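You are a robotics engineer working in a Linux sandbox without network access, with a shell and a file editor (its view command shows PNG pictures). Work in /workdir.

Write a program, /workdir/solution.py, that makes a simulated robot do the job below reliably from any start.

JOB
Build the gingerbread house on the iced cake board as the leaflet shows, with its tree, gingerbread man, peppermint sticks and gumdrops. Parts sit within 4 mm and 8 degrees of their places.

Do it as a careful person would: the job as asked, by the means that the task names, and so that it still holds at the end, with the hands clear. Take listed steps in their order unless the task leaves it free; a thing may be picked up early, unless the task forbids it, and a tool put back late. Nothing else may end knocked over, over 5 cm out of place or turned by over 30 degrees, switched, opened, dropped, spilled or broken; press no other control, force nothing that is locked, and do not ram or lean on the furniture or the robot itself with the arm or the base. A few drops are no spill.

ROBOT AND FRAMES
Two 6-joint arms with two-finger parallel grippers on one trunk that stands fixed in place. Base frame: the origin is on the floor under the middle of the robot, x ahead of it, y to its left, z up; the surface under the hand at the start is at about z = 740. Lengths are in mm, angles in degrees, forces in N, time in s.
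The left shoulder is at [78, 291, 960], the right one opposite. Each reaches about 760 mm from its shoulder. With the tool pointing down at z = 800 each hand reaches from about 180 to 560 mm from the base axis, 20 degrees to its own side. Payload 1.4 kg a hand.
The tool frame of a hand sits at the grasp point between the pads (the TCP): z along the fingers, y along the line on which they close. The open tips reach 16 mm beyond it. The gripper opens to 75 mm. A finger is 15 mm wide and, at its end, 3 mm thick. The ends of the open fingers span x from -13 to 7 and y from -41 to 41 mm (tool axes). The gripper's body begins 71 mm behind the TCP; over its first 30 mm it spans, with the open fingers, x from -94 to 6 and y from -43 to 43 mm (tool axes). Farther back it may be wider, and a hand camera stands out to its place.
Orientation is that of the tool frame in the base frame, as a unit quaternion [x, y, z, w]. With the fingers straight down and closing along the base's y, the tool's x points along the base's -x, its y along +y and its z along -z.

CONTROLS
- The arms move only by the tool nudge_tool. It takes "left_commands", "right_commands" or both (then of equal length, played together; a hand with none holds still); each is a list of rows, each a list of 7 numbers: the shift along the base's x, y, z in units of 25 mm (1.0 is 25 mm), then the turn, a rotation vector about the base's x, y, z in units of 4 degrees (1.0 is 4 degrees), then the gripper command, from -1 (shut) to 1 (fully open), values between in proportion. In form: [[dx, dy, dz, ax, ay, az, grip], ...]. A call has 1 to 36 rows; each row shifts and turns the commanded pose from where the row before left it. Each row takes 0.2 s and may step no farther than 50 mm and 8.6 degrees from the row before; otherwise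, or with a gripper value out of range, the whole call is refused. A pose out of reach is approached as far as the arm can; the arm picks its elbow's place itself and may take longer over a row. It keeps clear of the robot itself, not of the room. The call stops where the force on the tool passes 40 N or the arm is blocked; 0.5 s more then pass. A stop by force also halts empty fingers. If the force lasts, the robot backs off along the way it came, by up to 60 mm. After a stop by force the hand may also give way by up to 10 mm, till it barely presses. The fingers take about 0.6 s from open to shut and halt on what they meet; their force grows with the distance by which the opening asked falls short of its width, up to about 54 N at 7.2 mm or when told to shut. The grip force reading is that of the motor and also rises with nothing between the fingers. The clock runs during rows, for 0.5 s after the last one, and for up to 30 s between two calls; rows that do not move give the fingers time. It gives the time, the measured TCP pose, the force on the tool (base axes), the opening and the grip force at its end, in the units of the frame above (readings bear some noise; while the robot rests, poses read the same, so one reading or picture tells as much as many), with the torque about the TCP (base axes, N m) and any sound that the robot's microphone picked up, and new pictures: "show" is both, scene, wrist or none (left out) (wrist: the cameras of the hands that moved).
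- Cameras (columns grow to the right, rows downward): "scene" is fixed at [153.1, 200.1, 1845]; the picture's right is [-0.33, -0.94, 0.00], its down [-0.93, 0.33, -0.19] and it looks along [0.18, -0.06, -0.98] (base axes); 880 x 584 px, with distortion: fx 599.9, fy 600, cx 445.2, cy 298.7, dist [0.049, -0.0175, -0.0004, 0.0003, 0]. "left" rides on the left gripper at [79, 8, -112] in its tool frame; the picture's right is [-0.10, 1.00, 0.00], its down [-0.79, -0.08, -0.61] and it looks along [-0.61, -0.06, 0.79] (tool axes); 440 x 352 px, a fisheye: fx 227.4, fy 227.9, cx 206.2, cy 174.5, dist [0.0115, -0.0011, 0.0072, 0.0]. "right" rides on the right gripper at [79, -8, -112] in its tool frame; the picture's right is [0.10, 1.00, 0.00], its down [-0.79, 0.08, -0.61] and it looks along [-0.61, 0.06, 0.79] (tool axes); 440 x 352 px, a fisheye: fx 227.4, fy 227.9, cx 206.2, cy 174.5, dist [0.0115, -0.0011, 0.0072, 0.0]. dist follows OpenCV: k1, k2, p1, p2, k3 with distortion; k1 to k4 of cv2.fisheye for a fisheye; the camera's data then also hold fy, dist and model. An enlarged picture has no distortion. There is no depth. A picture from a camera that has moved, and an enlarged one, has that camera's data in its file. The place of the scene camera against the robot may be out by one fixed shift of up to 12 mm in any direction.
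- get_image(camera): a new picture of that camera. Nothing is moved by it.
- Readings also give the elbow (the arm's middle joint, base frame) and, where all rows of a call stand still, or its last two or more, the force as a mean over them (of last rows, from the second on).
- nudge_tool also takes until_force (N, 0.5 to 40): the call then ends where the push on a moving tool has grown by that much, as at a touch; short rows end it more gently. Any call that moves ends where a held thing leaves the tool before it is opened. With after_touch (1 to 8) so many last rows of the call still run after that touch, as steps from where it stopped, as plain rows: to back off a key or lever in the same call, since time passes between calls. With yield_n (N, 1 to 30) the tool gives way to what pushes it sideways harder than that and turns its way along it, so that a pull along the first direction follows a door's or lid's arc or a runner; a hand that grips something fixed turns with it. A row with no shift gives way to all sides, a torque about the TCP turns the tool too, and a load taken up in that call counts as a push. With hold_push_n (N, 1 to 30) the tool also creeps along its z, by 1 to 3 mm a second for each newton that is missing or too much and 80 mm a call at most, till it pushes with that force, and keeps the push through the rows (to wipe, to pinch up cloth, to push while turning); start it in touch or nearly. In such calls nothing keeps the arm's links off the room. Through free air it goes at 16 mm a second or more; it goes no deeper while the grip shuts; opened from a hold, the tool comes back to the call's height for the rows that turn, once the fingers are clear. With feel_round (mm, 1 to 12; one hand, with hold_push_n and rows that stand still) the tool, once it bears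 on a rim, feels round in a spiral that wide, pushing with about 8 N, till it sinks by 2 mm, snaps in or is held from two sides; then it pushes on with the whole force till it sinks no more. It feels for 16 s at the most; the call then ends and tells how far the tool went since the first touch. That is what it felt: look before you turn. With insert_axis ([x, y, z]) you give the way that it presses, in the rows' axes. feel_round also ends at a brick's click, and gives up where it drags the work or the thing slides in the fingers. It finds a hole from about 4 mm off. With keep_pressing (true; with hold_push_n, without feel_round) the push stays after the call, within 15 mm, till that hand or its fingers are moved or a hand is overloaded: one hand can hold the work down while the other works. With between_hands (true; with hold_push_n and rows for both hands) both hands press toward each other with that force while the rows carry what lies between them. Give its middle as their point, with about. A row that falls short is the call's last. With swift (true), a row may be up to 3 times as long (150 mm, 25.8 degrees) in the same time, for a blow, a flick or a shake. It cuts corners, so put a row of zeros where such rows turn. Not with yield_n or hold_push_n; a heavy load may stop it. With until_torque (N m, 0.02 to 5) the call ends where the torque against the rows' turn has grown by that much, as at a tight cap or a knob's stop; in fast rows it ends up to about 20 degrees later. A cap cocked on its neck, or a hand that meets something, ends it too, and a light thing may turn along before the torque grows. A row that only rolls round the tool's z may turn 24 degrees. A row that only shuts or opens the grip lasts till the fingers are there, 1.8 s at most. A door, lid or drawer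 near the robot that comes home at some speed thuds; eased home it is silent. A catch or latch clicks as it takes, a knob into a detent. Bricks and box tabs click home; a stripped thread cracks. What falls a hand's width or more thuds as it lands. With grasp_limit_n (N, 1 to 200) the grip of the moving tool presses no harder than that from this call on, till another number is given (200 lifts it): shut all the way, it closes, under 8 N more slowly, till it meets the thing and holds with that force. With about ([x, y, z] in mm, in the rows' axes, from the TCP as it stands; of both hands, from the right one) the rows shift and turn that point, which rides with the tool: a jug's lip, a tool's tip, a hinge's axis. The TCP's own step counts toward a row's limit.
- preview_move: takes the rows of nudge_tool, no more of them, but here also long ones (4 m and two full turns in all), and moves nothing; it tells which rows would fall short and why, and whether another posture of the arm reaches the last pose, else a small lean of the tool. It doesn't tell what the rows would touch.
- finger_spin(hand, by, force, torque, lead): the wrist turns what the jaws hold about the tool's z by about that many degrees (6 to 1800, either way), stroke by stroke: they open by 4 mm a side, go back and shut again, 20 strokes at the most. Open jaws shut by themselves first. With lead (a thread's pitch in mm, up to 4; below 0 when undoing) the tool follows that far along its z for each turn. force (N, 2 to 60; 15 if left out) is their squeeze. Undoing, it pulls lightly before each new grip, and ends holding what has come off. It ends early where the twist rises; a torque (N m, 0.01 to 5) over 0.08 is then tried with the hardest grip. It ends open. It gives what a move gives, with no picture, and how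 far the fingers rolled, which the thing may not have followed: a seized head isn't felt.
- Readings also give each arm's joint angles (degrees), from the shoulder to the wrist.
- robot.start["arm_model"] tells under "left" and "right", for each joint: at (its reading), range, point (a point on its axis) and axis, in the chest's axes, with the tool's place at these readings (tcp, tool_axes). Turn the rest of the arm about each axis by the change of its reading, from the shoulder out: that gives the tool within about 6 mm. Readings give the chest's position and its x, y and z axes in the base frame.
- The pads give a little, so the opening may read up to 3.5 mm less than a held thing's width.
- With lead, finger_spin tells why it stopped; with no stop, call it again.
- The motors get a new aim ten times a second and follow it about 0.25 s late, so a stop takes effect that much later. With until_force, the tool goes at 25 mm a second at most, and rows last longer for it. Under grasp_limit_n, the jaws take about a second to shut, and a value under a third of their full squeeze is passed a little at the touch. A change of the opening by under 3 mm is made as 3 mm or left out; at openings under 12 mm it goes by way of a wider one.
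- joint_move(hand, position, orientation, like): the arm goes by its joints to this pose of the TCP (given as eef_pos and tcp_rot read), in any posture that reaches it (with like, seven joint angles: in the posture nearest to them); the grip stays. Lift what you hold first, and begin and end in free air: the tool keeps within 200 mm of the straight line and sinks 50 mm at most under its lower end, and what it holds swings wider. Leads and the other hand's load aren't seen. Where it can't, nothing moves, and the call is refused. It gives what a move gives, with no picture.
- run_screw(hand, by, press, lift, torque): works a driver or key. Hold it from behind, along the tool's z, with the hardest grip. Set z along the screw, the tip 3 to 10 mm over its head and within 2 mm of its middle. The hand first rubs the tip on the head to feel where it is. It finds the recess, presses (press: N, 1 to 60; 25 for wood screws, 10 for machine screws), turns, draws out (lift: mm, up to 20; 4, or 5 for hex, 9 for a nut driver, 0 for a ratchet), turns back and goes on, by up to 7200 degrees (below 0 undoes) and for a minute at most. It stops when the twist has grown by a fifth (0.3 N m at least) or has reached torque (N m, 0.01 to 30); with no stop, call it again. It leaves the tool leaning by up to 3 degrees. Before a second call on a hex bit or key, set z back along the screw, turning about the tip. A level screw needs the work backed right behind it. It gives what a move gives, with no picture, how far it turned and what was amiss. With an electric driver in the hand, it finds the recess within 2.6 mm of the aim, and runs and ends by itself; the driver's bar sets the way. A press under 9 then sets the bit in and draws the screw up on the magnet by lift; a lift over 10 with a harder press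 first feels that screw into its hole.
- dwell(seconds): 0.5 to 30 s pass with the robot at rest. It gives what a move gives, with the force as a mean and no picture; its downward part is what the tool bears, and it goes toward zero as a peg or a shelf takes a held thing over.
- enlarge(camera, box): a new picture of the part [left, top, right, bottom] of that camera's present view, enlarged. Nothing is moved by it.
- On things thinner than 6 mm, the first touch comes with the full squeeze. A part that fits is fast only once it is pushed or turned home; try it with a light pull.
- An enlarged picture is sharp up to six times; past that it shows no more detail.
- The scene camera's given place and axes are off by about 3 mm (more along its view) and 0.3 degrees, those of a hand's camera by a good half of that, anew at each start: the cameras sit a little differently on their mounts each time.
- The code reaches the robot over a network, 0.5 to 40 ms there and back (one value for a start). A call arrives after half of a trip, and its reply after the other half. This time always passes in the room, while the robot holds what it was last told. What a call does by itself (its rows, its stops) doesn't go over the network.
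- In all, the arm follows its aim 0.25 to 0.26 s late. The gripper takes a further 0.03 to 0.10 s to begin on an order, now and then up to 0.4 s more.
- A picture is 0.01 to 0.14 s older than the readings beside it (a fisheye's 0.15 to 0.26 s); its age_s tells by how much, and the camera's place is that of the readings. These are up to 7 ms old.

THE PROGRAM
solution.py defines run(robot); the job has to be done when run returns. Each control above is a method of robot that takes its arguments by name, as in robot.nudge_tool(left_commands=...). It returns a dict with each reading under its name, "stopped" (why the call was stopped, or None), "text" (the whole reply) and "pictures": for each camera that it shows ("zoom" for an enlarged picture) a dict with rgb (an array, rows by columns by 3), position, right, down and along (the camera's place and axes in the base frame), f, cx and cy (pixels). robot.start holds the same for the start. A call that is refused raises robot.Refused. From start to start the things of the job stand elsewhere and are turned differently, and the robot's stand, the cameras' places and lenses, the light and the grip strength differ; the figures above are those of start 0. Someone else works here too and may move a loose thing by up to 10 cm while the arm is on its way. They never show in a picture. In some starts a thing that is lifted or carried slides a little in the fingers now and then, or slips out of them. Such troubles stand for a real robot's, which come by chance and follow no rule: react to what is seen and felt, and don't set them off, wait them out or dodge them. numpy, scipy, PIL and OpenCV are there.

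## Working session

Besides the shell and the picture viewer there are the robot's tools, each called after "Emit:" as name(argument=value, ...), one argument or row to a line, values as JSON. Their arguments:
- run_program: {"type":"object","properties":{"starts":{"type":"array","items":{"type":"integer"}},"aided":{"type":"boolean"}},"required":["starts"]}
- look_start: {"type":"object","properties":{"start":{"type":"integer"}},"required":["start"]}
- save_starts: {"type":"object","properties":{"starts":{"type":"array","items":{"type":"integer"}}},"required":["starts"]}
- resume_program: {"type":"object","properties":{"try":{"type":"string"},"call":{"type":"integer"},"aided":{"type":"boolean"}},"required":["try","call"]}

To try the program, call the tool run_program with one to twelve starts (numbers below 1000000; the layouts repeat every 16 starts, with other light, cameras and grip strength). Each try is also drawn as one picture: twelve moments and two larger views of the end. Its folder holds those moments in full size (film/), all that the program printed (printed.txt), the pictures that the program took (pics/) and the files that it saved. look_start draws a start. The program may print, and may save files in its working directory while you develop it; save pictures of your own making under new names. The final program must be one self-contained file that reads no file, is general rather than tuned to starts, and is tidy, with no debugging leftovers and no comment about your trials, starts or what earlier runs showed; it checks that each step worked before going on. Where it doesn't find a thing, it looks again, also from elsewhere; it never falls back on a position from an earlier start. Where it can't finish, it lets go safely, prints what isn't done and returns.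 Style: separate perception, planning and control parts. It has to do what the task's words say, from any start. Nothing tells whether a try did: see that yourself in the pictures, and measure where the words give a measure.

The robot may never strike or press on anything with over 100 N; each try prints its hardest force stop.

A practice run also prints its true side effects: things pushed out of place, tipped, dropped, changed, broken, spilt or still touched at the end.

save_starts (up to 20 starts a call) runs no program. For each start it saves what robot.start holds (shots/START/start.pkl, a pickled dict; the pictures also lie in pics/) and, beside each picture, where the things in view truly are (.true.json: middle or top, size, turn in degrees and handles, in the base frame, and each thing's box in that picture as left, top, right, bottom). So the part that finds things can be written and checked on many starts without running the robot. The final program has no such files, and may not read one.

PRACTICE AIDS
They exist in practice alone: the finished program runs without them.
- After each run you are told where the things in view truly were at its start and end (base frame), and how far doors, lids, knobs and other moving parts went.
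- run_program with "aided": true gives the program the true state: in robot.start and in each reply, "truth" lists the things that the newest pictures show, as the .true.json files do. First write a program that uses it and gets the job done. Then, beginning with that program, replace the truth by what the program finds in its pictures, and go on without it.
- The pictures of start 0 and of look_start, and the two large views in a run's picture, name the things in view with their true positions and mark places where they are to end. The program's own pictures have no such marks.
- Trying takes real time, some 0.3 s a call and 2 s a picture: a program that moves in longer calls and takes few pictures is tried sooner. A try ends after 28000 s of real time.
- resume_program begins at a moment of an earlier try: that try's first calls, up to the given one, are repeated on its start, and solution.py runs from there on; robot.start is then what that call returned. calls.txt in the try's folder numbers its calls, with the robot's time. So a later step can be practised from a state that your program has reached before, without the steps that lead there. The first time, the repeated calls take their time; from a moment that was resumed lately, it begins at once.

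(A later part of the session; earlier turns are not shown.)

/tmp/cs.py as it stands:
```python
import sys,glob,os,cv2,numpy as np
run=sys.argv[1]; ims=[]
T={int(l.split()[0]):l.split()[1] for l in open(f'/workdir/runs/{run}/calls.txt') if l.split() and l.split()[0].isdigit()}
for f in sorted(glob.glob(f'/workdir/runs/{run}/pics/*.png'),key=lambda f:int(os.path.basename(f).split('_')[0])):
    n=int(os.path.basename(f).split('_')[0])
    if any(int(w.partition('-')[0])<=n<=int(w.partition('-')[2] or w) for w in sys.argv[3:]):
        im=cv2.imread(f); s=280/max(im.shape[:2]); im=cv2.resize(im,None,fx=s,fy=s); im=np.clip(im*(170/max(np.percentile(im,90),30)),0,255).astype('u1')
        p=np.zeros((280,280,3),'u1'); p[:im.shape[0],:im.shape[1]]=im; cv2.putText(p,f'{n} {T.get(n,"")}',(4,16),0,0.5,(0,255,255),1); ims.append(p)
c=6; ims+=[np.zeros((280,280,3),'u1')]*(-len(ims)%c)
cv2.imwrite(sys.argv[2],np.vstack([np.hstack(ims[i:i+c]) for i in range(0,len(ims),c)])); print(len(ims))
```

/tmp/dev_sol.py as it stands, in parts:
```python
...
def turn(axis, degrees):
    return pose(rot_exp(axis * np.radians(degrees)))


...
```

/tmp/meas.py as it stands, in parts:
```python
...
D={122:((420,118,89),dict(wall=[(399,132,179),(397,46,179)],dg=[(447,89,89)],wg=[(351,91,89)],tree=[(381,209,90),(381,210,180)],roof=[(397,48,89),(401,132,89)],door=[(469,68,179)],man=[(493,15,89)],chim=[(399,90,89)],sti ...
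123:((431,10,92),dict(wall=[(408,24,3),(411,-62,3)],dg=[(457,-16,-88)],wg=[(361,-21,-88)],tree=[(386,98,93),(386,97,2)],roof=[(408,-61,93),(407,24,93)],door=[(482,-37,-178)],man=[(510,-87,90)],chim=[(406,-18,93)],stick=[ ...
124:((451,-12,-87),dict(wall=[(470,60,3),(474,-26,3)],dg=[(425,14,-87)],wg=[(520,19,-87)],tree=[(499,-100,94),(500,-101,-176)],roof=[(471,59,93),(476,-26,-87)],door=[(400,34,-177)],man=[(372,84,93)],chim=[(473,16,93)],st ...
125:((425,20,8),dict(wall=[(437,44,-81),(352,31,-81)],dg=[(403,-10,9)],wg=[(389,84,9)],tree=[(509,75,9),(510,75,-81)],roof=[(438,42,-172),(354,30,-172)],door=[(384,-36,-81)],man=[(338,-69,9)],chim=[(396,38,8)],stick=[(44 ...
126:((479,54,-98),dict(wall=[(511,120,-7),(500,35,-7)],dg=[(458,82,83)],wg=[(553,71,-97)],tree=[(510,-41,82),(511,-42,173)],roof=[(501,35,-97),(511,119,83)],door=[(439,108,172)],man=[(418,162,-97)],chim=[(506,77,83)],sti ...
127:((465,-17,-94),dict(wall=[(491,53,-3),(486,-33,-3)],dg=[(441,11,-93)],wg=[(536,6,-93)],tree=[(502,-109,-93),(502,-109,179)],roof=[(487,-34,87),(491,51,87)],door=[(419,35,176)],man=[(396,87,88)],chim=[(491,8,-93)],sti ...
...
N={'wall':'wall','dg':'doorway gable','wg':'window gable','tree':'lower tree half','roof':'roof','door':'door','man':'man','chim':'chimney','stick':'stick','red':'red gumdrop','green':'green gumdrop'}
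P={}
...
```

```bash
cd /workdir/dev; cat src/b_kit.py | head -330
```

```text
from a_geometry import *

# ======================================================================================
# The kit: colours, shapes, and the places that the leaflet gives the parts
# ======================================================================================

TABLE, ICING, BLUE, BROWN, TEAL, RED, GREEN, YELLOW, ORANGE, WOOD, CANDY, SNOW, HAND, PIPING, UNSURE = range(15)
# Colours as ln(red / green) and ln(green / blue), less those of the table; only the hand and piping count by brightness.
CHROMA = np.array([(0, 0, 0), (-0.03, -0.08, 0), (-0.24, -0.27, 0), (0.40, 0.29, 0), (-0.38, -0.22, 0),
                   (0.93, -0.06, 0), (-0.66, 0.5, 0), (0.13, 0.88, 0), (0.66, 0.76, 0), (0.12, 0.12, 0),
                   (0.25, -0.13, 0), (-0.03, -0.08, 0), (-0.07, -0.16, -1.1), (0.1, 0, 0.7), (0, 0, 0)])
TRACKED = ~np.isin(np.arange(len(CHROMA)), (TABLE, UNSURE))
DARK_LEVEL = 5.0
LEAST_STEP, LEAST_COARSE_STEP = 0.15, 0.07
EDGE_NOISE, FINEST_DETAIL, BLUR = 2.0, 0.3, 1.2
FISHEYE_RADIUS = 235

TABLE_Z = 740.0
BOARD_HALF, BOARD_THICKNESS = np.array([135.0, 105.0]), 10.0
COOKIE, STRIPE_PERIOD, STICK_LENGTH = 6.0, 12.0, 62

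# Places on the board, from the middle of its top; the house's front faces -y.
HOUSE = np.array([-28.65, 22.35])
WALL_SPACING, GABLE_SPACING = 86.7, 96.4
DOOR_PLACE, MAN_PLACE, TREE_PLACE = (-49.85, -49.15), (-101.15, -74.35), (90.15, 42.55)
SOCKETS = (-56.85, -89.45), (1.55, -89.45)
RINGS = {RED: (47.95, -74.35), GREEN: (81.15, -74.35), YELLOW: (114.35, -74.35)}
BEAD_HEIGHT = 8.5
GABLE_PEAK, GABLE_EAVES = np.array([0.0, 107.0]), np.array([57.0, 62.8])
TAB_HEIGHT, SLANT = 9.0, 5.0
ROOF_SLOTS = np.array([(0, -0.5, 0), (0, 0.5, 0)]) * GABLE_SPACING
SLANT_DROP = ROOF_SLOTS[1, 1] * np.sin(np.radians(SLANT))
RACK_SLOTS, RACK_FLOOR = (-78, -26, 26, 78), 8.0


def bead(x, y, length, yaw):
    section = mirrored([(3.5, 0), (3.5, 3.5), (2.05, 6.75), (0, BEAD_HEIGHT)])
    return plate(section, length, BLUE).moved(shift(x, y) @ turn(Z, yaw + 90))


def board_pieces():
    """The icing on the board, piece by piece, and last the board itself."""
    pair, beads = (-7, 7), []
    for x in HOUSE[0] + np.array([-0.5, 0.5]) * WALL_SPACING:
        beads += [(x + s, HOUSE[1], 80, 90) for s in pair] + [(x, HOUSE[1] + s, 9.9, 0) for s in (-66.5, 66.5)]
    x, y = DOOR_PLACE
    beads += [(x + s, y, 25.8, 90) for s in pair] + [(x, y - 19.1, 9.9, 0)]
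    x, y = MAN_PLACE
    beads += [(x, y + s, 28, 0) for s in pair] + [(x + s, y, 9.9, 90) for s in (-21.1, 21.1)]
    x, y = TREE_PLACE
    beads += [(x + a, y + s, 17, 0) for a in (-16.7, 16.7) for s in pair] + [(x + s, y, 9.9, 90) for s in (-31.2, 31.2)]
    socket = lathe([(12, 0), (10.1, 12.2), (7.4, 12.2), (5.5, 10), (5.5, 0)], BLUE)
    pieces = [bead(*b) for b in beads] + [socket.moved(shift(*place)) for place in SOCKETS]
    pieces += [lathe([(15.6, 0), (15, 3.5), (12.6, 3.5), (11.6, 0)], colour, 20).moved(shift(*place))
               for colour, place in RINGS.items()]
    corners = [p for (sx, sy), a in zip(((1, 1), (-1, 1), (-1, -1), (1, -1)), (0, 90, 180, 270))
               for p in arc(121 * sx, 91 * sy, 14, a, a + 90, 4)]
    return pieces + [prism(corners, -BOARD_THICKNESS, 0, ICING)]


def gable_half():
    down = unit(GABLE_EAVES - GABLE_PEAK)
    up = np.array([-down[1], down[0]])
    tab = [GABLE_PEAK + s * down + h * up for s, h in ((50.1, 0), (50.1, 6), (48.3, 10), (36.8, 10), (35, 6), (35, 0))]
    slot = [(37.8, 0), (39, 4), (39, 33.5), (47.6, 33.5), (47.6, 4), (48.8, 0)]
    return slot + [(57, 0), *map(tuple, [GABLE_EAVES, *tab, GABLE_PEAK])]


def dome(colour):
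    return lathe([(0, 0), (10, 0), (9.3, 9.9), (7.5, 15.1), (4.8, 17.4), (0, 19)], colour)


def piping(line):
    """A thin white line on a face that looks along z."""
    ends = np.stack([line[:-1], line[1:]], axis=1)
    return Mesh(np.zeros((0, 3, 3)), PIPING, (ends, np.tile(Z, (len(ends), 2, 1)), np.full(len(ends), PIPING)))


def roof():
    slots = [(x, 48.2 * end + y) for end in (1, -1) for x, y in ((0, 4.3), (9.2, 4.3), (9.2, -4.3), (0, -4.3))]
    scallops = [piping(np.c_[np.array(arc(0, 0, 1, -78, 78, 7)) * (6.4, 9.1) + (x, y), np.full(7, COOKIE + 0.7)])
                for x, y in product((13.5, 27.5), (-52.6, -34.4, 34.4, 52.6))]
    half = joined([prism([(0, -66), (41, -66), (41, 66), (0, 66), *slots], 0, COOKIE, BROWN), *scallops,
                   block((-39, 61.5, COOKIE), (39, 66.1, COOKIE + 2.5), UNSURE)])
    return half + half.moved(turn(Z, 180)) + dome(ORANGE).moved(shift(z=COOKIE))


def stick():
    """Its stripes would pass for its ends, so only its long sides make its outline."""
    mesh = lathe([(0, 0), (4.7, 0), (4.7, STICK_LENGTH), (0, STICK_LENGTH)], CANDY, 12)
    long = np.ptp(mesh.ends[..., 2], axis=1) > 1
    return Mesh(mesh.triangles, CANDY, (mesh.ends[long], mesh.sides[long], mesh.edge_material[long]))


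def rack(half_width):
    rails = [block((3.6 - half_width, y + s - 3.5, RACK_FLOOR), (half_width - 3.6, y + s + 3.5, 17), TEAL)
             for y in RACK_SLOTS for s in (-7.4, 7.4)]
    return joined([block((-half_width, -95.9, 0), (half_width, 95.9, RACK_FLOOR), TEAL), *rails])


def make_shapes():
    """Every shape stands on its own z = 0; flat cookies lie in their x and z."""
    tree = [(26.6, 0), (26.6, 10.5), (30.7, 10.5), (16.6, 36.7), (23.6, 36.7), (12.6, 60.7), (17.6, 60.7), (9.3, 82)]
    halves = {
        "wall": [(62, 0), (62, 62), (53.5, 62), (52.4, 59.5), (52.4, 30.5), (44, 30.5), (44, 59.5), (42.9, 62)],
        "window gable": gable_half(),
        "doorway gable": arc(0, 35.8, 15.7, 75, 0, 6) + [(15.7, 0)] + gable_half(),
        "door": [(14.9, 0)] + arc(0, 35.1, 14.9, 0, 90, 5),
        "man": [(0, 16), (1.2, 0), (17.3, 0), (10, 24.4), (10, 27.8)] + arc(17.3, 33.2, 5.4, -90, 90, 5)
        + arc(0, 49.5, 10.1, -50, 90, 6),
        "lower tree half": tree + [(5.5, 82), (4.2, 79.1), (4.2, 40.7)],
        "upper tree half": [(4.2, 42.4), (4.2, 2.9), (5.5, 0)] + tree}
    shapes = {name: plate(mirrored(half), COOKIE, BROWN) for name, half in halves.items()}
    shapes["roof"], shapes["stick"] = roof(), stick()
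    shapes["chimney"] = plate(mirrored([(0, 11.8), (15.7, 0), (15.7, 43)]), 26.4, BROWN) \
        + block((-18, -15, 43), (18, 15, 47), SNOW)
    shapes["stick holder"] = block((-40, -20, 0), (40, 20, 16), WOOD)
    shapes.update({"red gumdrop": dome(RED), "green gumdrop": dome(GREEN), "yellow gumdrop": dome(YELLOW),
                   "wide rack": rack(69.8), "narrow rack": rack(35.7), "board": joined(board_pieces()),
                   "icing": joined(board_pieces()[:-1])})
    return shapes


SHAPES = make_shapes()
COOKIES = ("wall", "window gable", "doorway gable", "door", "man", "lower tree half", "upper tree half")
GUMDROPS = ("red gumdrop", "green gumdrop", "yellow gumdrop")
ROUND = ("stick", *GUMDROPS)


def tipped(name, axis, degrees):
    """The pose of a shape that has tipped over and lies with its middle over the origin."""
    points = apply(turn(axis, degrees), SHAPES[name].triangles.reshape(-1, 3))
    low, high = points.min(axis=0), points.max(axis=0)
    return shift(*(-(low + high)[:2] / 2), -low[2]) @ turn(axis, degrees)


# How the parts that can be taken up again after a fall may lie.
LYING = {"chimney": [tipped("chimney", Y, 87), tipped("chimney", X, 87.6)], "stick": [tipped("stick", Y, 90)],
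         **{name: [tipped(name, Y, 94)] for name in GUMDROPS}}


class Step:
    """One part to set, with its equivalent poses on the board, or on another site.

    The catches are the heights at which it can be caught on the way down, each with the axis (0 for its x, 1 for its y)
    along which it has little play there. The bases are the parts that it fits into. It may be let go once it is seen
    no higher over its seat than the drop.
    """

    def __init__(self, name, place, catches=((BEAD_HEIGHT, 1),), bases=(), drop=2.5, site=None):
        self.name, self.catches, self.entry, self.bases, self.drop, self.site = name, catches, catches[0][0], bases, drop, site
        any_way_round = name in ROUND or (site and site.name == "table")
        self.places = [place @ turn(Z, yaw) for yaw in range(0, 360, 20 if any_way_round else 360 if name == "board" else 180)]


def leaflet():
    """The steps in their order; those of one group may be done in any order."""
    house, slope = shift(*HOUSE), np.degrees(np.arctan2(*((GABLE_EAVES - GABLE_PEAK) * (1, -1))[::-1]))
    ridge, gables = house @ shift(z=GABLE_PEAK[1]), ("window gable", "doorway gable")
    return [[Step("wall", house @ shift(x=s * WALL_SPACING / 2) @ turn(Z, 90)) for s in (-1, 1)],
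            [Step("door", shift(*DOOR_PLACE) @ turn(Z, 90))],
            *([Step(name, house @ shift(y=s * GABLE_SPACING / 2), ((62, 1), (30.5, 0)), ("wall",))]
              for name, s in zip(gables, (1, -1))),
            [Step("roof", ridge @ turn(Z, yaw) @ turn(Y, slope) @ shift(x=42.55), ((TAB_HEIGHT + SLANT_DROP, 1),), gables)
             for yaw in (0, 180)],
            [Step("lower tree half", shift(*TREE_PLACE))],
            [Step("chimney", ridge @ shift(z=COOKIE / np.cos(np.radians(slope)) - 11.8), ((9, 0),), ("roof",))],
            [Step("man", shift(*MAN_PLACE))],
            [Step("upper tree half", shift(*TREE_PLACE) @ turn(Z, 90), ((82, 1), (40.7, 0)), ("lower tree half",))],
            *([Step(name + " gumdrop", shift(*RINGS[colour]), ((3.5, 0),), drop=5.5)]
              for name, colour in (("yellow", YELLOW), ("green", GREEN), ("red", RED))),
            [Step("stick", shift(*place), ((12.2, 0),), drop=4.0) for place in SOCKETS]]
```

```bash
cd /workdir/dev; cat >> /tmp/meas.py <<'E'
print('signed residuals in the board frame')
acc={}
for st,((bx,by,a),parts) in D.items():
    R=turn(Z,-a)[:2,:2]; out=[]
    for k,L in parts.items():
        for p in L:
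            v=R@(p[0]-bx,p[1]-by); i=int(np.argmin([np.linalg.norm(v-q) for q in P[N[k]]])); r=v-P[N[k]][i]
            acc.setdefault((k,i),[]).append(r); out.append(f'{k}{i}({r[0]:+.1f},{r[1]:+.1f})')
    if st in (123,125,126): print(st,*out)
for k,v in acc.items(): print(k,np.round(np.mean(v,0),1),np.round(np.std(v,0),1))
# range of the error over everything that rounds to the reported figures
rng=np.random.default_rng(0)
for st in D:
    (bx,by,a),parts=D[st]; n=400000
    b=np.array([bx,by])+rng.uniform(-.5,.5,(n,2)); ang=np.radians(a+rng.uniform(-.5,.5,n)); c,s=np.cos(ang),np.sin(ang)
    worst=np.zeros(n); who={}
    for k,L in parts.items():
        for p in L:
            d=np.array(p[:2])+rng.uniform(-.5,.5,(n,2))-b; v=np.c_[c*d[:,0]+s*d[:,1],-s*d[:,0]+c*d[:,1]]
            e=np.min([np.linalg.norm(v-q,axis=1) for q in P[N[k]]],axis=0); worst=np.maximum(worst,e); who[k]=max(who.get(k,0),(e>4).mean())
    print(st,'P(over 4)=%.2f'%(worst>4).mean(),{k:round(v,2) for k,v in who.items() if v>0.02})
E
./py /tmp/meas.py | sed -n '/signed/,$p'; ls ../start0 ../start0/pics
```

```text
signed residuals in the board frame
123 wall1(+0.1,+0.1) wall0(+0.7,+0.2) dg0(+1.8,+0.8) wg0(+0.1,+0.5) tree0(-0.6,-0.6) tree0(-1.6,-0.6) roof1(-0.2,+3.1) roof0(+2.2,+1.1) door0(+1.1,-0.2) man0(+1.5,-1.2) chim0(+1.5,+3.6) stick1(+1.3,+0.3) stick0(+0.7,-0.6) red0(+0.5,-0.4) green0(+0.3,-1.5)
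125 wall1(+0.5,-0.3) wall0(+1.2,-1.3) dg0(+2.7,-0.8) wg0(+1.9,-2.2) tree0(+0.7,+0.2) tree0(+1.7,+0.1) roof0(+3.3,-2.4) roof1(+1.0,-2.6) door0(+1.5,-0.6) man0(+2.6,-1.7) chim0(+2.4,-0.5) stick1(+1.1,+0.2) stick0(+1.9,+0.2) red0(+0.2,-0.1) green0(+1.5,+1.1)
126 wall0(+2.2,+0.2) wall1(+1.2,+1.1) dg0(+3.8,+1.2) wg0(+1.5,+0.4) tree0(-0.4,+1.4) tree0(+0.5,+2.5) roof0(+3.1,+2.1) roof1(+1.1,+0.3) door0(+1.9,+2.0) man0(+2.7,-1.1) chim0(+2.1,+1.2) stick0(+1.6,+0.9) stick1(+0.8,+0.9) red0(-0.3,+1.3) green0(+0.8,+1.0)
('wall', 1) [ 0.3 -0.1] [0.7 0.6]
('wall', 0) [ 0.8 -0.4] [0.8 0.6]
('dg', 0) [1.6 0.2] [1.2 0.9]
('wg', 0) [ 1.2 -0.7] [1.2 0.9]
('tree', 0) [0.1 0.1] [0.9 1.3]
('roof', 1) [ 0.2 -0.2] [0.7 1.4]
('roof', 0) [ 2.3 -0.3] [0.9 1.7]
('door', 0) [1.2 0.1] [0.5 0.8]
('man', 0) [ 1.3 -0.3] [1.  1.2]
('chim', 0) [1.4 0.5] [0.9 1.8]
('stick', 1) [0.8 0.4] [0.5 0.5]
('stick', 0) [1.  0.1] [0.7 0.8]
('red', 0) [0.3 0.4] [0.7 0.9]
('green', 0) [0.4 0.5] [0.7 1.2]
122 P(over 4)=0.05 {'roof': np.float64(0.05)}
123 P(over 4)=0.46 {'roof': np.float64(0.06), 'chim': np.float64(0.46)}
124 P(over 4)=0.04 {'roof': np.float64(0.04)}
125 P(over 4)=0.62 {'roof': np.float64(0.58), 'man': np.float64(0.12)}
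126 P(over 4)=0.62 {'dg': np.float64(0.54), 'roof': np.float64(0.3), 'man': np.float64(0.06)}
127 P(over 4)=0.06 {'man': np.float64(0.06)}
128 P(over 4)=0.05 {'roof': np.float64(0.02)}
129 P(over 4)=0.00 {}
130 P(over 4)=0.02 {}
131 P(over 4)=0.16 {'wg': np.float64(0.03), 'tree': np.float64(0.08), 'roof': np.float64(0.1)}
../start0:
pics

../start0/pics:
000_left.json
000_left.png
000_right.json
000_right.png
000_scene.json
000_scene.png
```

View /workdir/runs/058_start125/film.png

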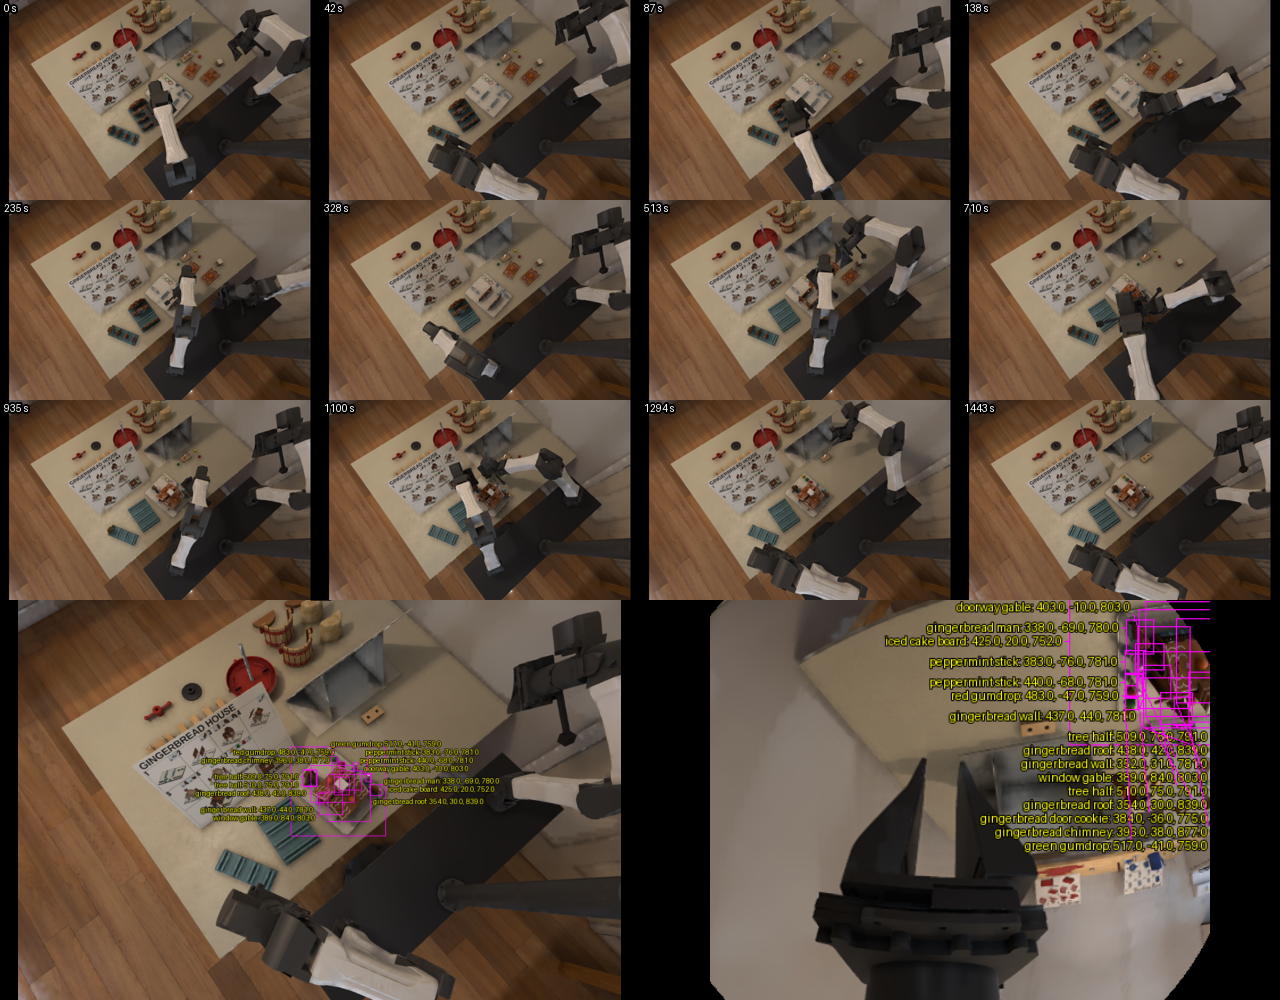

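```bash
cd /workdir/dev; cat >> /tmp/meas.py <<'E'
print('corrected')
conf=[k for k in acc if k[0] in('wall','door','stick','red','green','tree')]
xs=np.array([P[N[k[0]]][k[1]][0] for k in conf]); rx=np.array([np.mean(acc[k],0)[0] for k in conf]); co=np.polyfit(xs,rx,1); print('x offset of confined parts',np.round(co,4))
Q={k:[q+(np.polyval(co,q[0]),0) for q in v] for k,v in P.items()}
for st,((bx,by,a),parts) in D.items():
    R=turn(Z,-a)[:2,:2]
    e={k:max(min(np.linalg.norm(R@(p[0]-bx,p[1]-by)-q) for q in Q[N[k]]) for p in L) for k,L in parts.items()}
    k=max(e,key=e.get); print(st,k,round(e[k],1))
E
./py /tmp/meas.py | sed -n '/corrected/,$p'; cd ..; for s in 123 131; do echo == $s; grep -n -i "left the tool" runs/058_start$s/calls.txt | head; done; tail -3 runs/058_start131/calls.txt | cut -c1-300
```

```text
corrected
x offset of confined parts [-0.0055  0.6697]
122 roof 3.1
123 chim 3.7
124 roof 2.8
125 roof 3.6
126 roof 3.3
127 roof 2.3
128 roof 2.8
129 wg 2.2
130 chim 2.7
131 tree 2.9
== 123
== 131
1095 1463.4 s enlarge
1096 1469.2 s nudge_tool
1097 1473.7 s nudge_tool
```

```bash
cd /workdir; grep -n -i "stick" solution.py | head -80; wc -l solution.py
```

```text
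217:COOKIE, STRIPE_PERIOD, STICK_LENGTH = 6.0, 12.0, 62
285:def stick():
287:    mesh = lathe([(0, 0), (4.7, 0), (4.7, STICK_LENGTH), (0, STICK_LENGTH)], CANDY, 12)
311:    shapes["roof"], shapes["stick"] = roof(), stick()
314:    shapes["stick holder"] = block((-40, -20, 0), (40, 20, 16), WOOD)
324:ROUND = ("stick", *GUMDROPS)
335:LYING = {"chimney": [tipped("chimney", Y, 87), tipped("chimney", X, 87.6)], "stick": [tipped("stick", Y, 90)],
369:            [Step("stick", shift(*place), ((12.2, 0),), drop=4.0) for place in SOCKETS]]
549:        self.smear = period * np.linspace(-0.44, 0.44, 9) if body.name == "stick" else (-1.5, 0, 1.5)
757:def centre_stick(stick, snapshots):
758:    """Its outline does not tell where a lying stick is along itself; its red stripes do."""
759:    along = np.arange(-45, STICK_LENGTH + 46)
760:    points = apply(stick.world, [[(x, y, z) for z in along] for x, y in product((-3, 0, 3), repeat=2)])
762:    stick.local = stick.local @ shift(z=along[np.convolve(votes, np.ones(STICK_LENGTH), "valid").argmax()])
1173:          "stick holder": [("stick", shift(x, 0, 4)) for x in (-20, 20)]}
1177:            "stick holder": (180, 10), "red gumdrop": (1, 1), "green gumdrop": (1, 1), "yellow gumdrop": (1, 1)}
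1577:              "upper tree half": [(14, 43), (18, 41), (13, 64)], "roof": [(0, 16)], "chimney": [(0, 39)], "stick": [(0, 48)],
1582:LYING_LIFT = {"stick": 5.0, "chimney": 0.0, **dict.fromkeys(GUMDROPS, 3.0)}
1616:        widths = dict.fromkeys(range(0, 360, 180 if lying else 15), 10 if name == "stick" else 19.5)
1850:LOOSE = ("wide rack", "narrow rack", "roof", "roof", "chimney", "stick holder", "red gumdrop", "green gumdrop",
1964:    if part.name == "stick":
1965:        centre_stick(part, snapshots)
2027:SQUEEZE, FACE_SQUEEZE = {"roof": 3, "chimney": 5, "stick": 10, "lower tree half": 3, "upper tree half": 3}, 10
2049:# Shutting them can snap a stick. So they are brought near it, and then asked for a little less than its width.
2050:STICK_NEAR, STICK_PINCHES, LEAST_STICK_SQUEEZE = 12.0, (8.5, 8.5, 7.8, 7.2), 2.5
2140:def pinch_stick(arm):
2142:    for opening in STICK_PINCHES:
2143:        arm.grip(STICK_NEAR + 7, 2, grasp_limit_n=200)
2144:        arm.grip(STICK_NEAR, 2)
2145:        for options in ({"grasp_limit_n": SQUEEZE["stick"]}, {}):
2148:        if arm.squeeze > LEAST_STICK_SQUEEZE and arm.gap < STICK_NEAR - 1.5:
2207:    if part.name == "stick":
2208:        pinch_stick(arm)
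2231:    if lay and part.name == "stick":
2232:        centre_stick(part, [scene.snapshot(arm, view)])
2750 solution.py
```

```bash
cd /workdir; sed -n 2020,2260p solution.py
```

```text
# ======================================================================================
# Control: taking a part and setting it in its place
# ======================================================================================

# How hard (N) parts are held; the cookies that are taken by their faces bear more.
SQUEEZE, FACE_SQUEEZE = {"roof": 3, "chimney": 5, "stick": 10, "lower tree half": 3, "upper tree half": 3}, 10
LIGHT_SQUEEZE, ROOF_SQUEEZES = 3, (3.2, 7.2)
# How closely (mm) a part is lined up before it goes past a catch, and the shifts tried when it is caught all the same.
LINED_UP, USUALLY_LINED_UP = {"roof": 0.8, "window gable": 1.1, "doorway gable": 1.1, "upper tree half": 1.1}, 1.6
SHIFTS = 0, 0, 1.2, -1.2, 0.6, -0.6, 2.2, -2.2
# A part that has been twisted by this much (degrees) at a catch is taken out again, and set straight in free air.
MOST_TILT = 3.5
# How much of its outline has to show for a site, for a part in the hand, and for one that has been let go.
LEAST_SITE_SHARE, SHOWS_IN_HAND, SHOWS, ROUND_SHOWS, SHOWS_WELL = 0.4, 0.48, 0.52, 0.33, 0.7
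# How much more, or less, of the outline than usual has to show for a thing that is to be taken.
CLEARNESS = {"chimney": 1.4, **dict.fromkeys(ROUND, 0.75)}
# How far a part may be off its place, and the leans at which a cookie that has toppled rests on the icing.
OFF_MM, OFF_DEGREES, TOPPLED = 3.8, 7.0, (34, -34)
# The heights from which a hand looks at a part that it comes for, and how far down the picture the part has to show.
STANDOFFS, LEAST_ROW = ((100, 85, 70), (70, 55), (45, 35)), 30
# The shares of its width to which a roof may be pinched, and how far (degrees) it may twist in the hand and be put back.
PINCHES, MOST_TWIST = np.linspace(0.94, 1.0, 5), 18
# The opening comes in steps of about a millimetre; so much more than a wanted one is asked for, till one is near enough.
ASKS = 0, -0.3, 0.3, -0.6, 0.6
# Shutting the fingers can shatter the door. So they are set a little too narrow, and slide on to it over its round top.
WEDGE_GAP, WEDGE_HEIGHT, DOOR_WIDTH, DOOR_SQUEEZE = 29.1, 30.0, 30.1, 7
WEDGE_SPANS = (28.65, 29.55), (28.55, 29.8), (28.4, 29.9)
# Shutting them can snap a stick. So they are brought near it, and then asked for a little less than its width.
STICK_NEAR, STICK_PINCHES, LEAST_STICK_SQUEEZE = 12.0, (8.5, 8.5, 7.8, 7.2), 2.5
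# The share of its lead that the hand keeps as it lets go, so that it does not lift a part off a narrow seat again.
KEPT_LEAD = {"chimney": 0.5, **dict.fromkeys(ROUND, 1.0)}
# A gumdrop that is this far (mm) aside may rest on the rim of its ring: in the hand, and once it has been let go.
ON_RIM, PERCHED = 1.8, 2.4
# How far (mm) the hand lags behind its aim when it draws the board.
DRAG_LAG = 10.0


class Lost(Trouble):
    """A thing is not where it was thought to be."""

    def __init__(self, thing):
        super().__init__(f"lost sight of the {thing.name}")
        self.thing = thing


class Fallen(Lost):
    """A part has left the hand, or its place."""


class Moved(Trouble):
    """A thing has been found too far from where it was thought to be for the plan to hold."""


def spread_in_hand(arm, mm, degrees):
    """How far a held part may have slid, in its own axes: along the pads, and round the line between them."""
    closing = np.abs(arm.held.local[1, :3])
    return np.r_[np.hypot(mm * (1 - closing ** 2), 0.5), np.hypot(degrees * closing, 1.0)]


def hover_height(scene, arm, T, direction, least):
    """The least height over a tool pose at which the arm has room to settle."""
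    space, load = Space(scene, arm, other_postures=[]), load_of(arm)
    heights, rooms = least + np.arange(0, 45, 4.0), []
    for posture in arm.linkage.posture(raised(T, heights, direction)):
        reached = within_limits(arm, posture, 0.4)
        way = np.linspace(posture, arm.run_up(posture, -direction), 4) if reached else None
        rooms.append(space.clearance(way, max(arm.gap, arm.opening), load).min() if reached else -FAR)
    if -FAR < max(rooms) < -4:
        raise Trouble(f"there is no room for the {arm.hand} arm")
    return heights[np.argmax(np.minimum(rooms, 3.0))]


def standoff(scene, arm, T, direction, heights, room=10.0):
    """A posture at the first of these heights over a tool pose that has room; else drawn back from it."""
    drawn_back = arm.linkage.nearest(T, arm.posture) - np.radians([[0, a + 0.09 * heights[0], 0, 0, 0, 0] for a in (2, 5, 9)])
    postures = arm.linkage.posture(raised(T, [*heights, heights[0] + 20], direction))
    postures = np.vstack([postures[within_limits(arm, postures, 0.4)], drawn_back])
    rooms = Space(scene, arm, other_postures=[]).clearance(postures, max(arm.gap, arm.opening), load_of(arm))
    return postures[np.argmax(np.minimum(rooms, room))]


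def look_at_loose(scene, arm, part, mm, degrees, least):
    """Corrects where the hand is against a part that it is to take; at least this share of the outline has to show."""
    root, first_look = part.chain()[-1], mm > 8
    around = apply(part.world, part.corners())
    view = arm.close_up(np.vstack([around + (30, 30, 0), around - (30, 30, 0)]))
    family, before, started = scene.family(root), root.local, arm.tool.local
    if first_look and root.name == "chimney" and root not in scene.fallen:
        scene.seek(root, [scene.snapshot(arm, view)], before[:2, 3] + [(-25,), (25,)], (4, 1), 3)
    free = {arm.tool: HAND_SPREAD * (1.6 if first_look else 1), root: resting(root, mm, degrees)}
    fit = best_fit([view], family, scene.near(part.position), free, 0.65 * (mm > 3))
    if fit.support(family)[1] < least * CLEARNESS.get(root.name, 1):
        root.local, arm.tool.local = before, started
        if first_look or not fit.is_blind():
            raise Lost(root)
    if part.parent and part in scene.fallen and fit.support([part])[1] < 0.5 * least:
        raise Fallen(part)
    arm.adopt_tool_pose()
    if np.any(np.greater(gap_between(before, root.local), (25, 20))):
        raise Moved(f"the {root.name} has been moved")


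def ask_opening(arm, opening):
    """Only a change of several millimetres is made as it is asked."""
    arm.grip(opening - 5, 1, grasp_limit_n=200)
    arm.grip(opening, 1)


def narrow_for_door(arm):
    """The last order is too small a change to move the fingers; it keeps them from closing when the door parts them."""
    for (least, most), extra in product(WEDGE_SPANS, ASKS):
        ask_opening(arm, WEDGE_GAP + extra)
        arm.grip(DOOR_WIDTH, grasp_limit_n=DOOR_SQUEEZE)
        if least < arm.gap < most:
            return
    raise Trouble("the fingers cannot be set for the door")


def pinch_stick(arm):
    """The fingers may stop short, or come open again at the touch; then they try anew."""
    for opening in STICK_PINCHES:
        arm.grip(STICK_NEAR + 7, 2, grasp_limit_n=200)
        arm.grip(STICK_NEAR, 2)
        for options in ({"grasp_limit_n": SQUEEZE["stick"]}, {}):
            with suppress(Stopped):
                arm.grip(opening, **options)
        if arm.squeeze > LEAST_STICK_SQUEEZE and arm.gap < STICK_NEAR - 1.5:
            return


def vantage(scene, transfer, choices):
    """The standoff for the first choice of heights from which the hand's camera sees the part; else that for the last."""
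    arm, middle = transfer.arm, (transfer.part.world @ transfer.part.middle)[:3, 3]
    for heights in choices:
        posture = standoff(scene, arm, transfer.pick_pose(), transfer.way_out, heights)
        if arm.lens.pixels(apply(inverse(arm.linkage.tool(posture) @ arm.camera.local), middle))[1] > LEAST_ROW:
            break
    return posture


def hover_over(scene, transfer, least):
    """Brings the open hand to rest just over its grip on a part, looking on the way; gives the height."""
    arm, part = transfer.arm, transfer.part
    make_way(scene, scene.other(arm))
    arm.opening = transfer.grasp.width + transfer.margin
    for choices, mm, degrees in ((STANDOFFS, 12, 8), (STANDOFFS[-1:], 5, 3)):
        travel(scene, arm, vantage(scene, transfer, choices), -transfer.way_out)
        look_at_loose(scene, arm, part, mm, degrees, least)
        if not within_limits(arm, arm.linkage.posture(transfer.pick_pose()), 0.2):
            raise Trouble(f"the {part.name} is out of this grip's reach")
    if part.name == "door":
        narrow_for_door(arm)
    height = hover_height(scene, arm, transfer.pick_pose(), transfer.way_out, WEDGE_HEIGHT if part.name == "door" else 10)
    for tries in range(5):
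        arm.close_in(transfer.pick_pose(height), -transfer.way_out)
        look_at_loose(scene, arm, part, 2, 1.5, least)
        miss = pose_twist(inverse(transfer.pick_pose(height)) @ arm.tool.world)
        mm, radians = np.linalg.norm(miss[:3]), np.linalg.norm(miss[3:])
        if abs(miss[1]) < 2 + 0.4 * tries and mm < 4 + tries and radians < 0.04 + 0.01 * tries:
            return height
    raise Trouble(f"the hand does not come to rest over the {part.name}")


def shut(arm, part, width):
    """Shuts the fingers on a part; they try again where they rub on the table, or hold a roof too loosely or tightly."""
    limit = FACE_SQUEEZE if width == COOKIE else SQUEEZE.get(part.name, LIGHT_SQUEEZE)
    for tries_left in (2, 1, 0):
        arm.grip(0, grasp_limit_n=limit)
        if arm.gap > width + 2:
            arm.relax()
        elif part.name == "roof" and not ROOF_SQUEEZES[0] < arm.squeeze < ROOF_SQUEEZES[1] and tries_left:
            arm.grip(width + 6, 1)
        else:
            return


def take_hold(scene, transfer, least):
    """Grips a part where it stands; a look in which less than this share of the outline shows means that it has been moved."""
    arm, part, grasp = transfer.arm, transfer.part, transfer.grasp
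    height = hover_over(scene, transfer, least)
    arm.creep(transfer.pick_pose(height), transfer.pick_pose(), stall=STALL * (1 + (part.name == "door")))
    look_at_loose(scene, arm, part, 1, 1, 0.6 * least)
    miss = pose_twist(inverse(transfer.pick_pose()) @ arm.tool.world)[:3]
    if np.linalg.norm(miss) > 5:
        raise Lost(part.chain()[-1])
    if part.name == "stick":
        pinch_stick(arm)
    elif part.name != "door":
        shut(arm, part, grasp.width)
    if abs(arm.gap - grasp.width + 1) > 3.5 or arm.squeeze < 0.5:
        raise Lost(part.chain()[-1])


def pick(scene, transfer, least):
    """Takes a part and lifts it clear, noting how it could be put back."""
    arm, part, grasp = transfer.arm, transfer.part, transfer.grasp
    take_hold(scene, transfer, least)
    lay = part.lies
    if not lay:
        back = parking(scene, part, part.parent, part.local @ turn(X, transfer.lean))
        transfer.back = Transfer(part, back, arm, grasp, 0, back.places[0])
    slide, way = (inverse(transfer.pick_pose()) @ arm.tool.world)[:3, 3] * (1, 0, 1), transfer.way_out
    part.parent, part.local, arm.held = arm.tool, shift(*-slide) @ inverse(grasp.local), part
    scene.fallen.discard(part)
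    if part.name == "roof":
        pinch(part, PINCHES.mean())
    draw_out(arm, way, 14, LIFT_OUT, part.local[:3, 3])
    view = arm.close_up(apply(part.world, part.corners()))
    fit = best_fit([view], [part], scene.near(part.position), {part: spread_in_hand(arm, 2, 3)})
    if lay and part.name == "stick":
        centre_stick(part, [scene.snapshot(arm, view)])


def holds(arm, transfer):
    return arm.held is transfer.part and arm.gap > transfer.grasp.width - 4.5 and arm.squeeze > 0.3


def let_go(scene, arm, site):
    """Notes that the part in a hand now stands on a site."""
    part, arm.held = arm.held, None
    part.attach(None if site is scene.ground else site)
    part.mesh = SHAPES[part.name]


def draw_out(arm, direction, carefully, in_all, point=(0, 0, 0)):
    """Moves the hand straight out of a tight place: first by creeping, and then freely."""
    start = arm.tool.world
    arm.creep(start, shift(*(carefully * direction)) @ start, point)
    arm.follow((arm.line(shift(*(in_all * direction)) @ start), 2 * FINE_PACE))


def pinch(part, share):
    """A roof gives in the grip: it gets narrower along the line between the fingers."""
    closing = part.local[1, :3]
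    part.squash = pose(np.eye(3) - (1 - share) * np.outer(closing, closing))
    part.mesh = SHAPES[part.name].moved(part.squash)


def measure_pinch(part, views, watched, others, free):
```

```bash
cd /workdir; tail -75 runs/058_start131/calls.txt | awk '{printf "%s:%s:%s  ",$1,$2,$4} END{print ""}'; cd dev; ./py /tmp/cs.py 058_start131 /tmp/v.png 1020-1097
```

```text
1023:1319.2:nudge_tool  1024:1319.9:nudge_tool  1025:1320.6:nudge_tool  1026:1320.6:enlarge  1027:1320.7:enlarge  1028:1322.4:nudge_tool  1029:1323.1:nudge_tool  1030:1323.8:nudge_tool  1031:1324.6:nudge_tool  1032:1324.6:enlarge  1033:1324.6:enlarge  1034:1326.1:nudge_tool  1035:1326.8:nudge_tool  1036:1327.5:nudge_tool  1037:1328.9:nudge_tool  1038:1330.2:nudge_tool  1039:1331.5:nudge_tool  1040:1332.2:nudge_tool  1041:1332.9:nudge_tool  1042:1333.6:nudge_tool  1043:1334.3:nudge_tool  1044:1335.1:nudge_tool  1045:1336.8:nudge_tool  1046:1343.5:nudge_tool  1047:1343.9:enlarge  1048:1343.9:enlarge  1049:1345.2:nudge_tool  1050:1346.3:nudge_tool  1051:1352.0:nudge_tool  1052:1360.9:nudge_tool  1053:1367.7:nudge_tool  1054:1367.7:enlarge  1055:1367.7:enlarge  1056:1370.5:nudge_tool  1057:1371.3:nudge_tool  1058:1372.7:nudge_tool  1059:1375.0:nudge_tool  1060:1375.3:enlarge  1061:1379.3:nudge_tool  1062:1379.3:enlarge  1063:1385.2:nudge_tool  1064:1385.2:enlarge  1065:1390.1:nudge_tool  1066:1390.1:enlarge  1067:1395.5:nudge_tool  1068:1395.5:enlarge  1069:1401.8:nudge_tool  1070:1401.9:enlarge  1071:1406.3:nudge_tool  1072:1406.3:enlarge  1073:1412.5:nudge_tool  1074:1412.5:enlarge  1075:1417.0:nudge_tool  1076:1417.0:enlarge  1077:1422.2:nudge_tool  1078:1422.2:enlarge  1079:1427.3:nudge_tool  1080:1427.3:enlarge  1081:1431.8:nudge_tool  1082:1431.8:enlarge  1083:1437.7:nudge_tool  1084:1437.7:enlarge  1085:1443.0:nudge_tool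  1086:1443.0:enlarge  1087:1448.1:nudge_tool  1088:1448.1:enlarge  1089:1449.1:enlarge  1090:1453.9:nudge_tool  1091:1453.9:enlarge  1092:1458.9:nudge_tool  1093:1458.9:enlarge  1094:1463.4:nudge_tool  1095:1463.4:enlarge  1096:1469.2:nudge_tool  1097:1473.7:nudge_tool  
24
```

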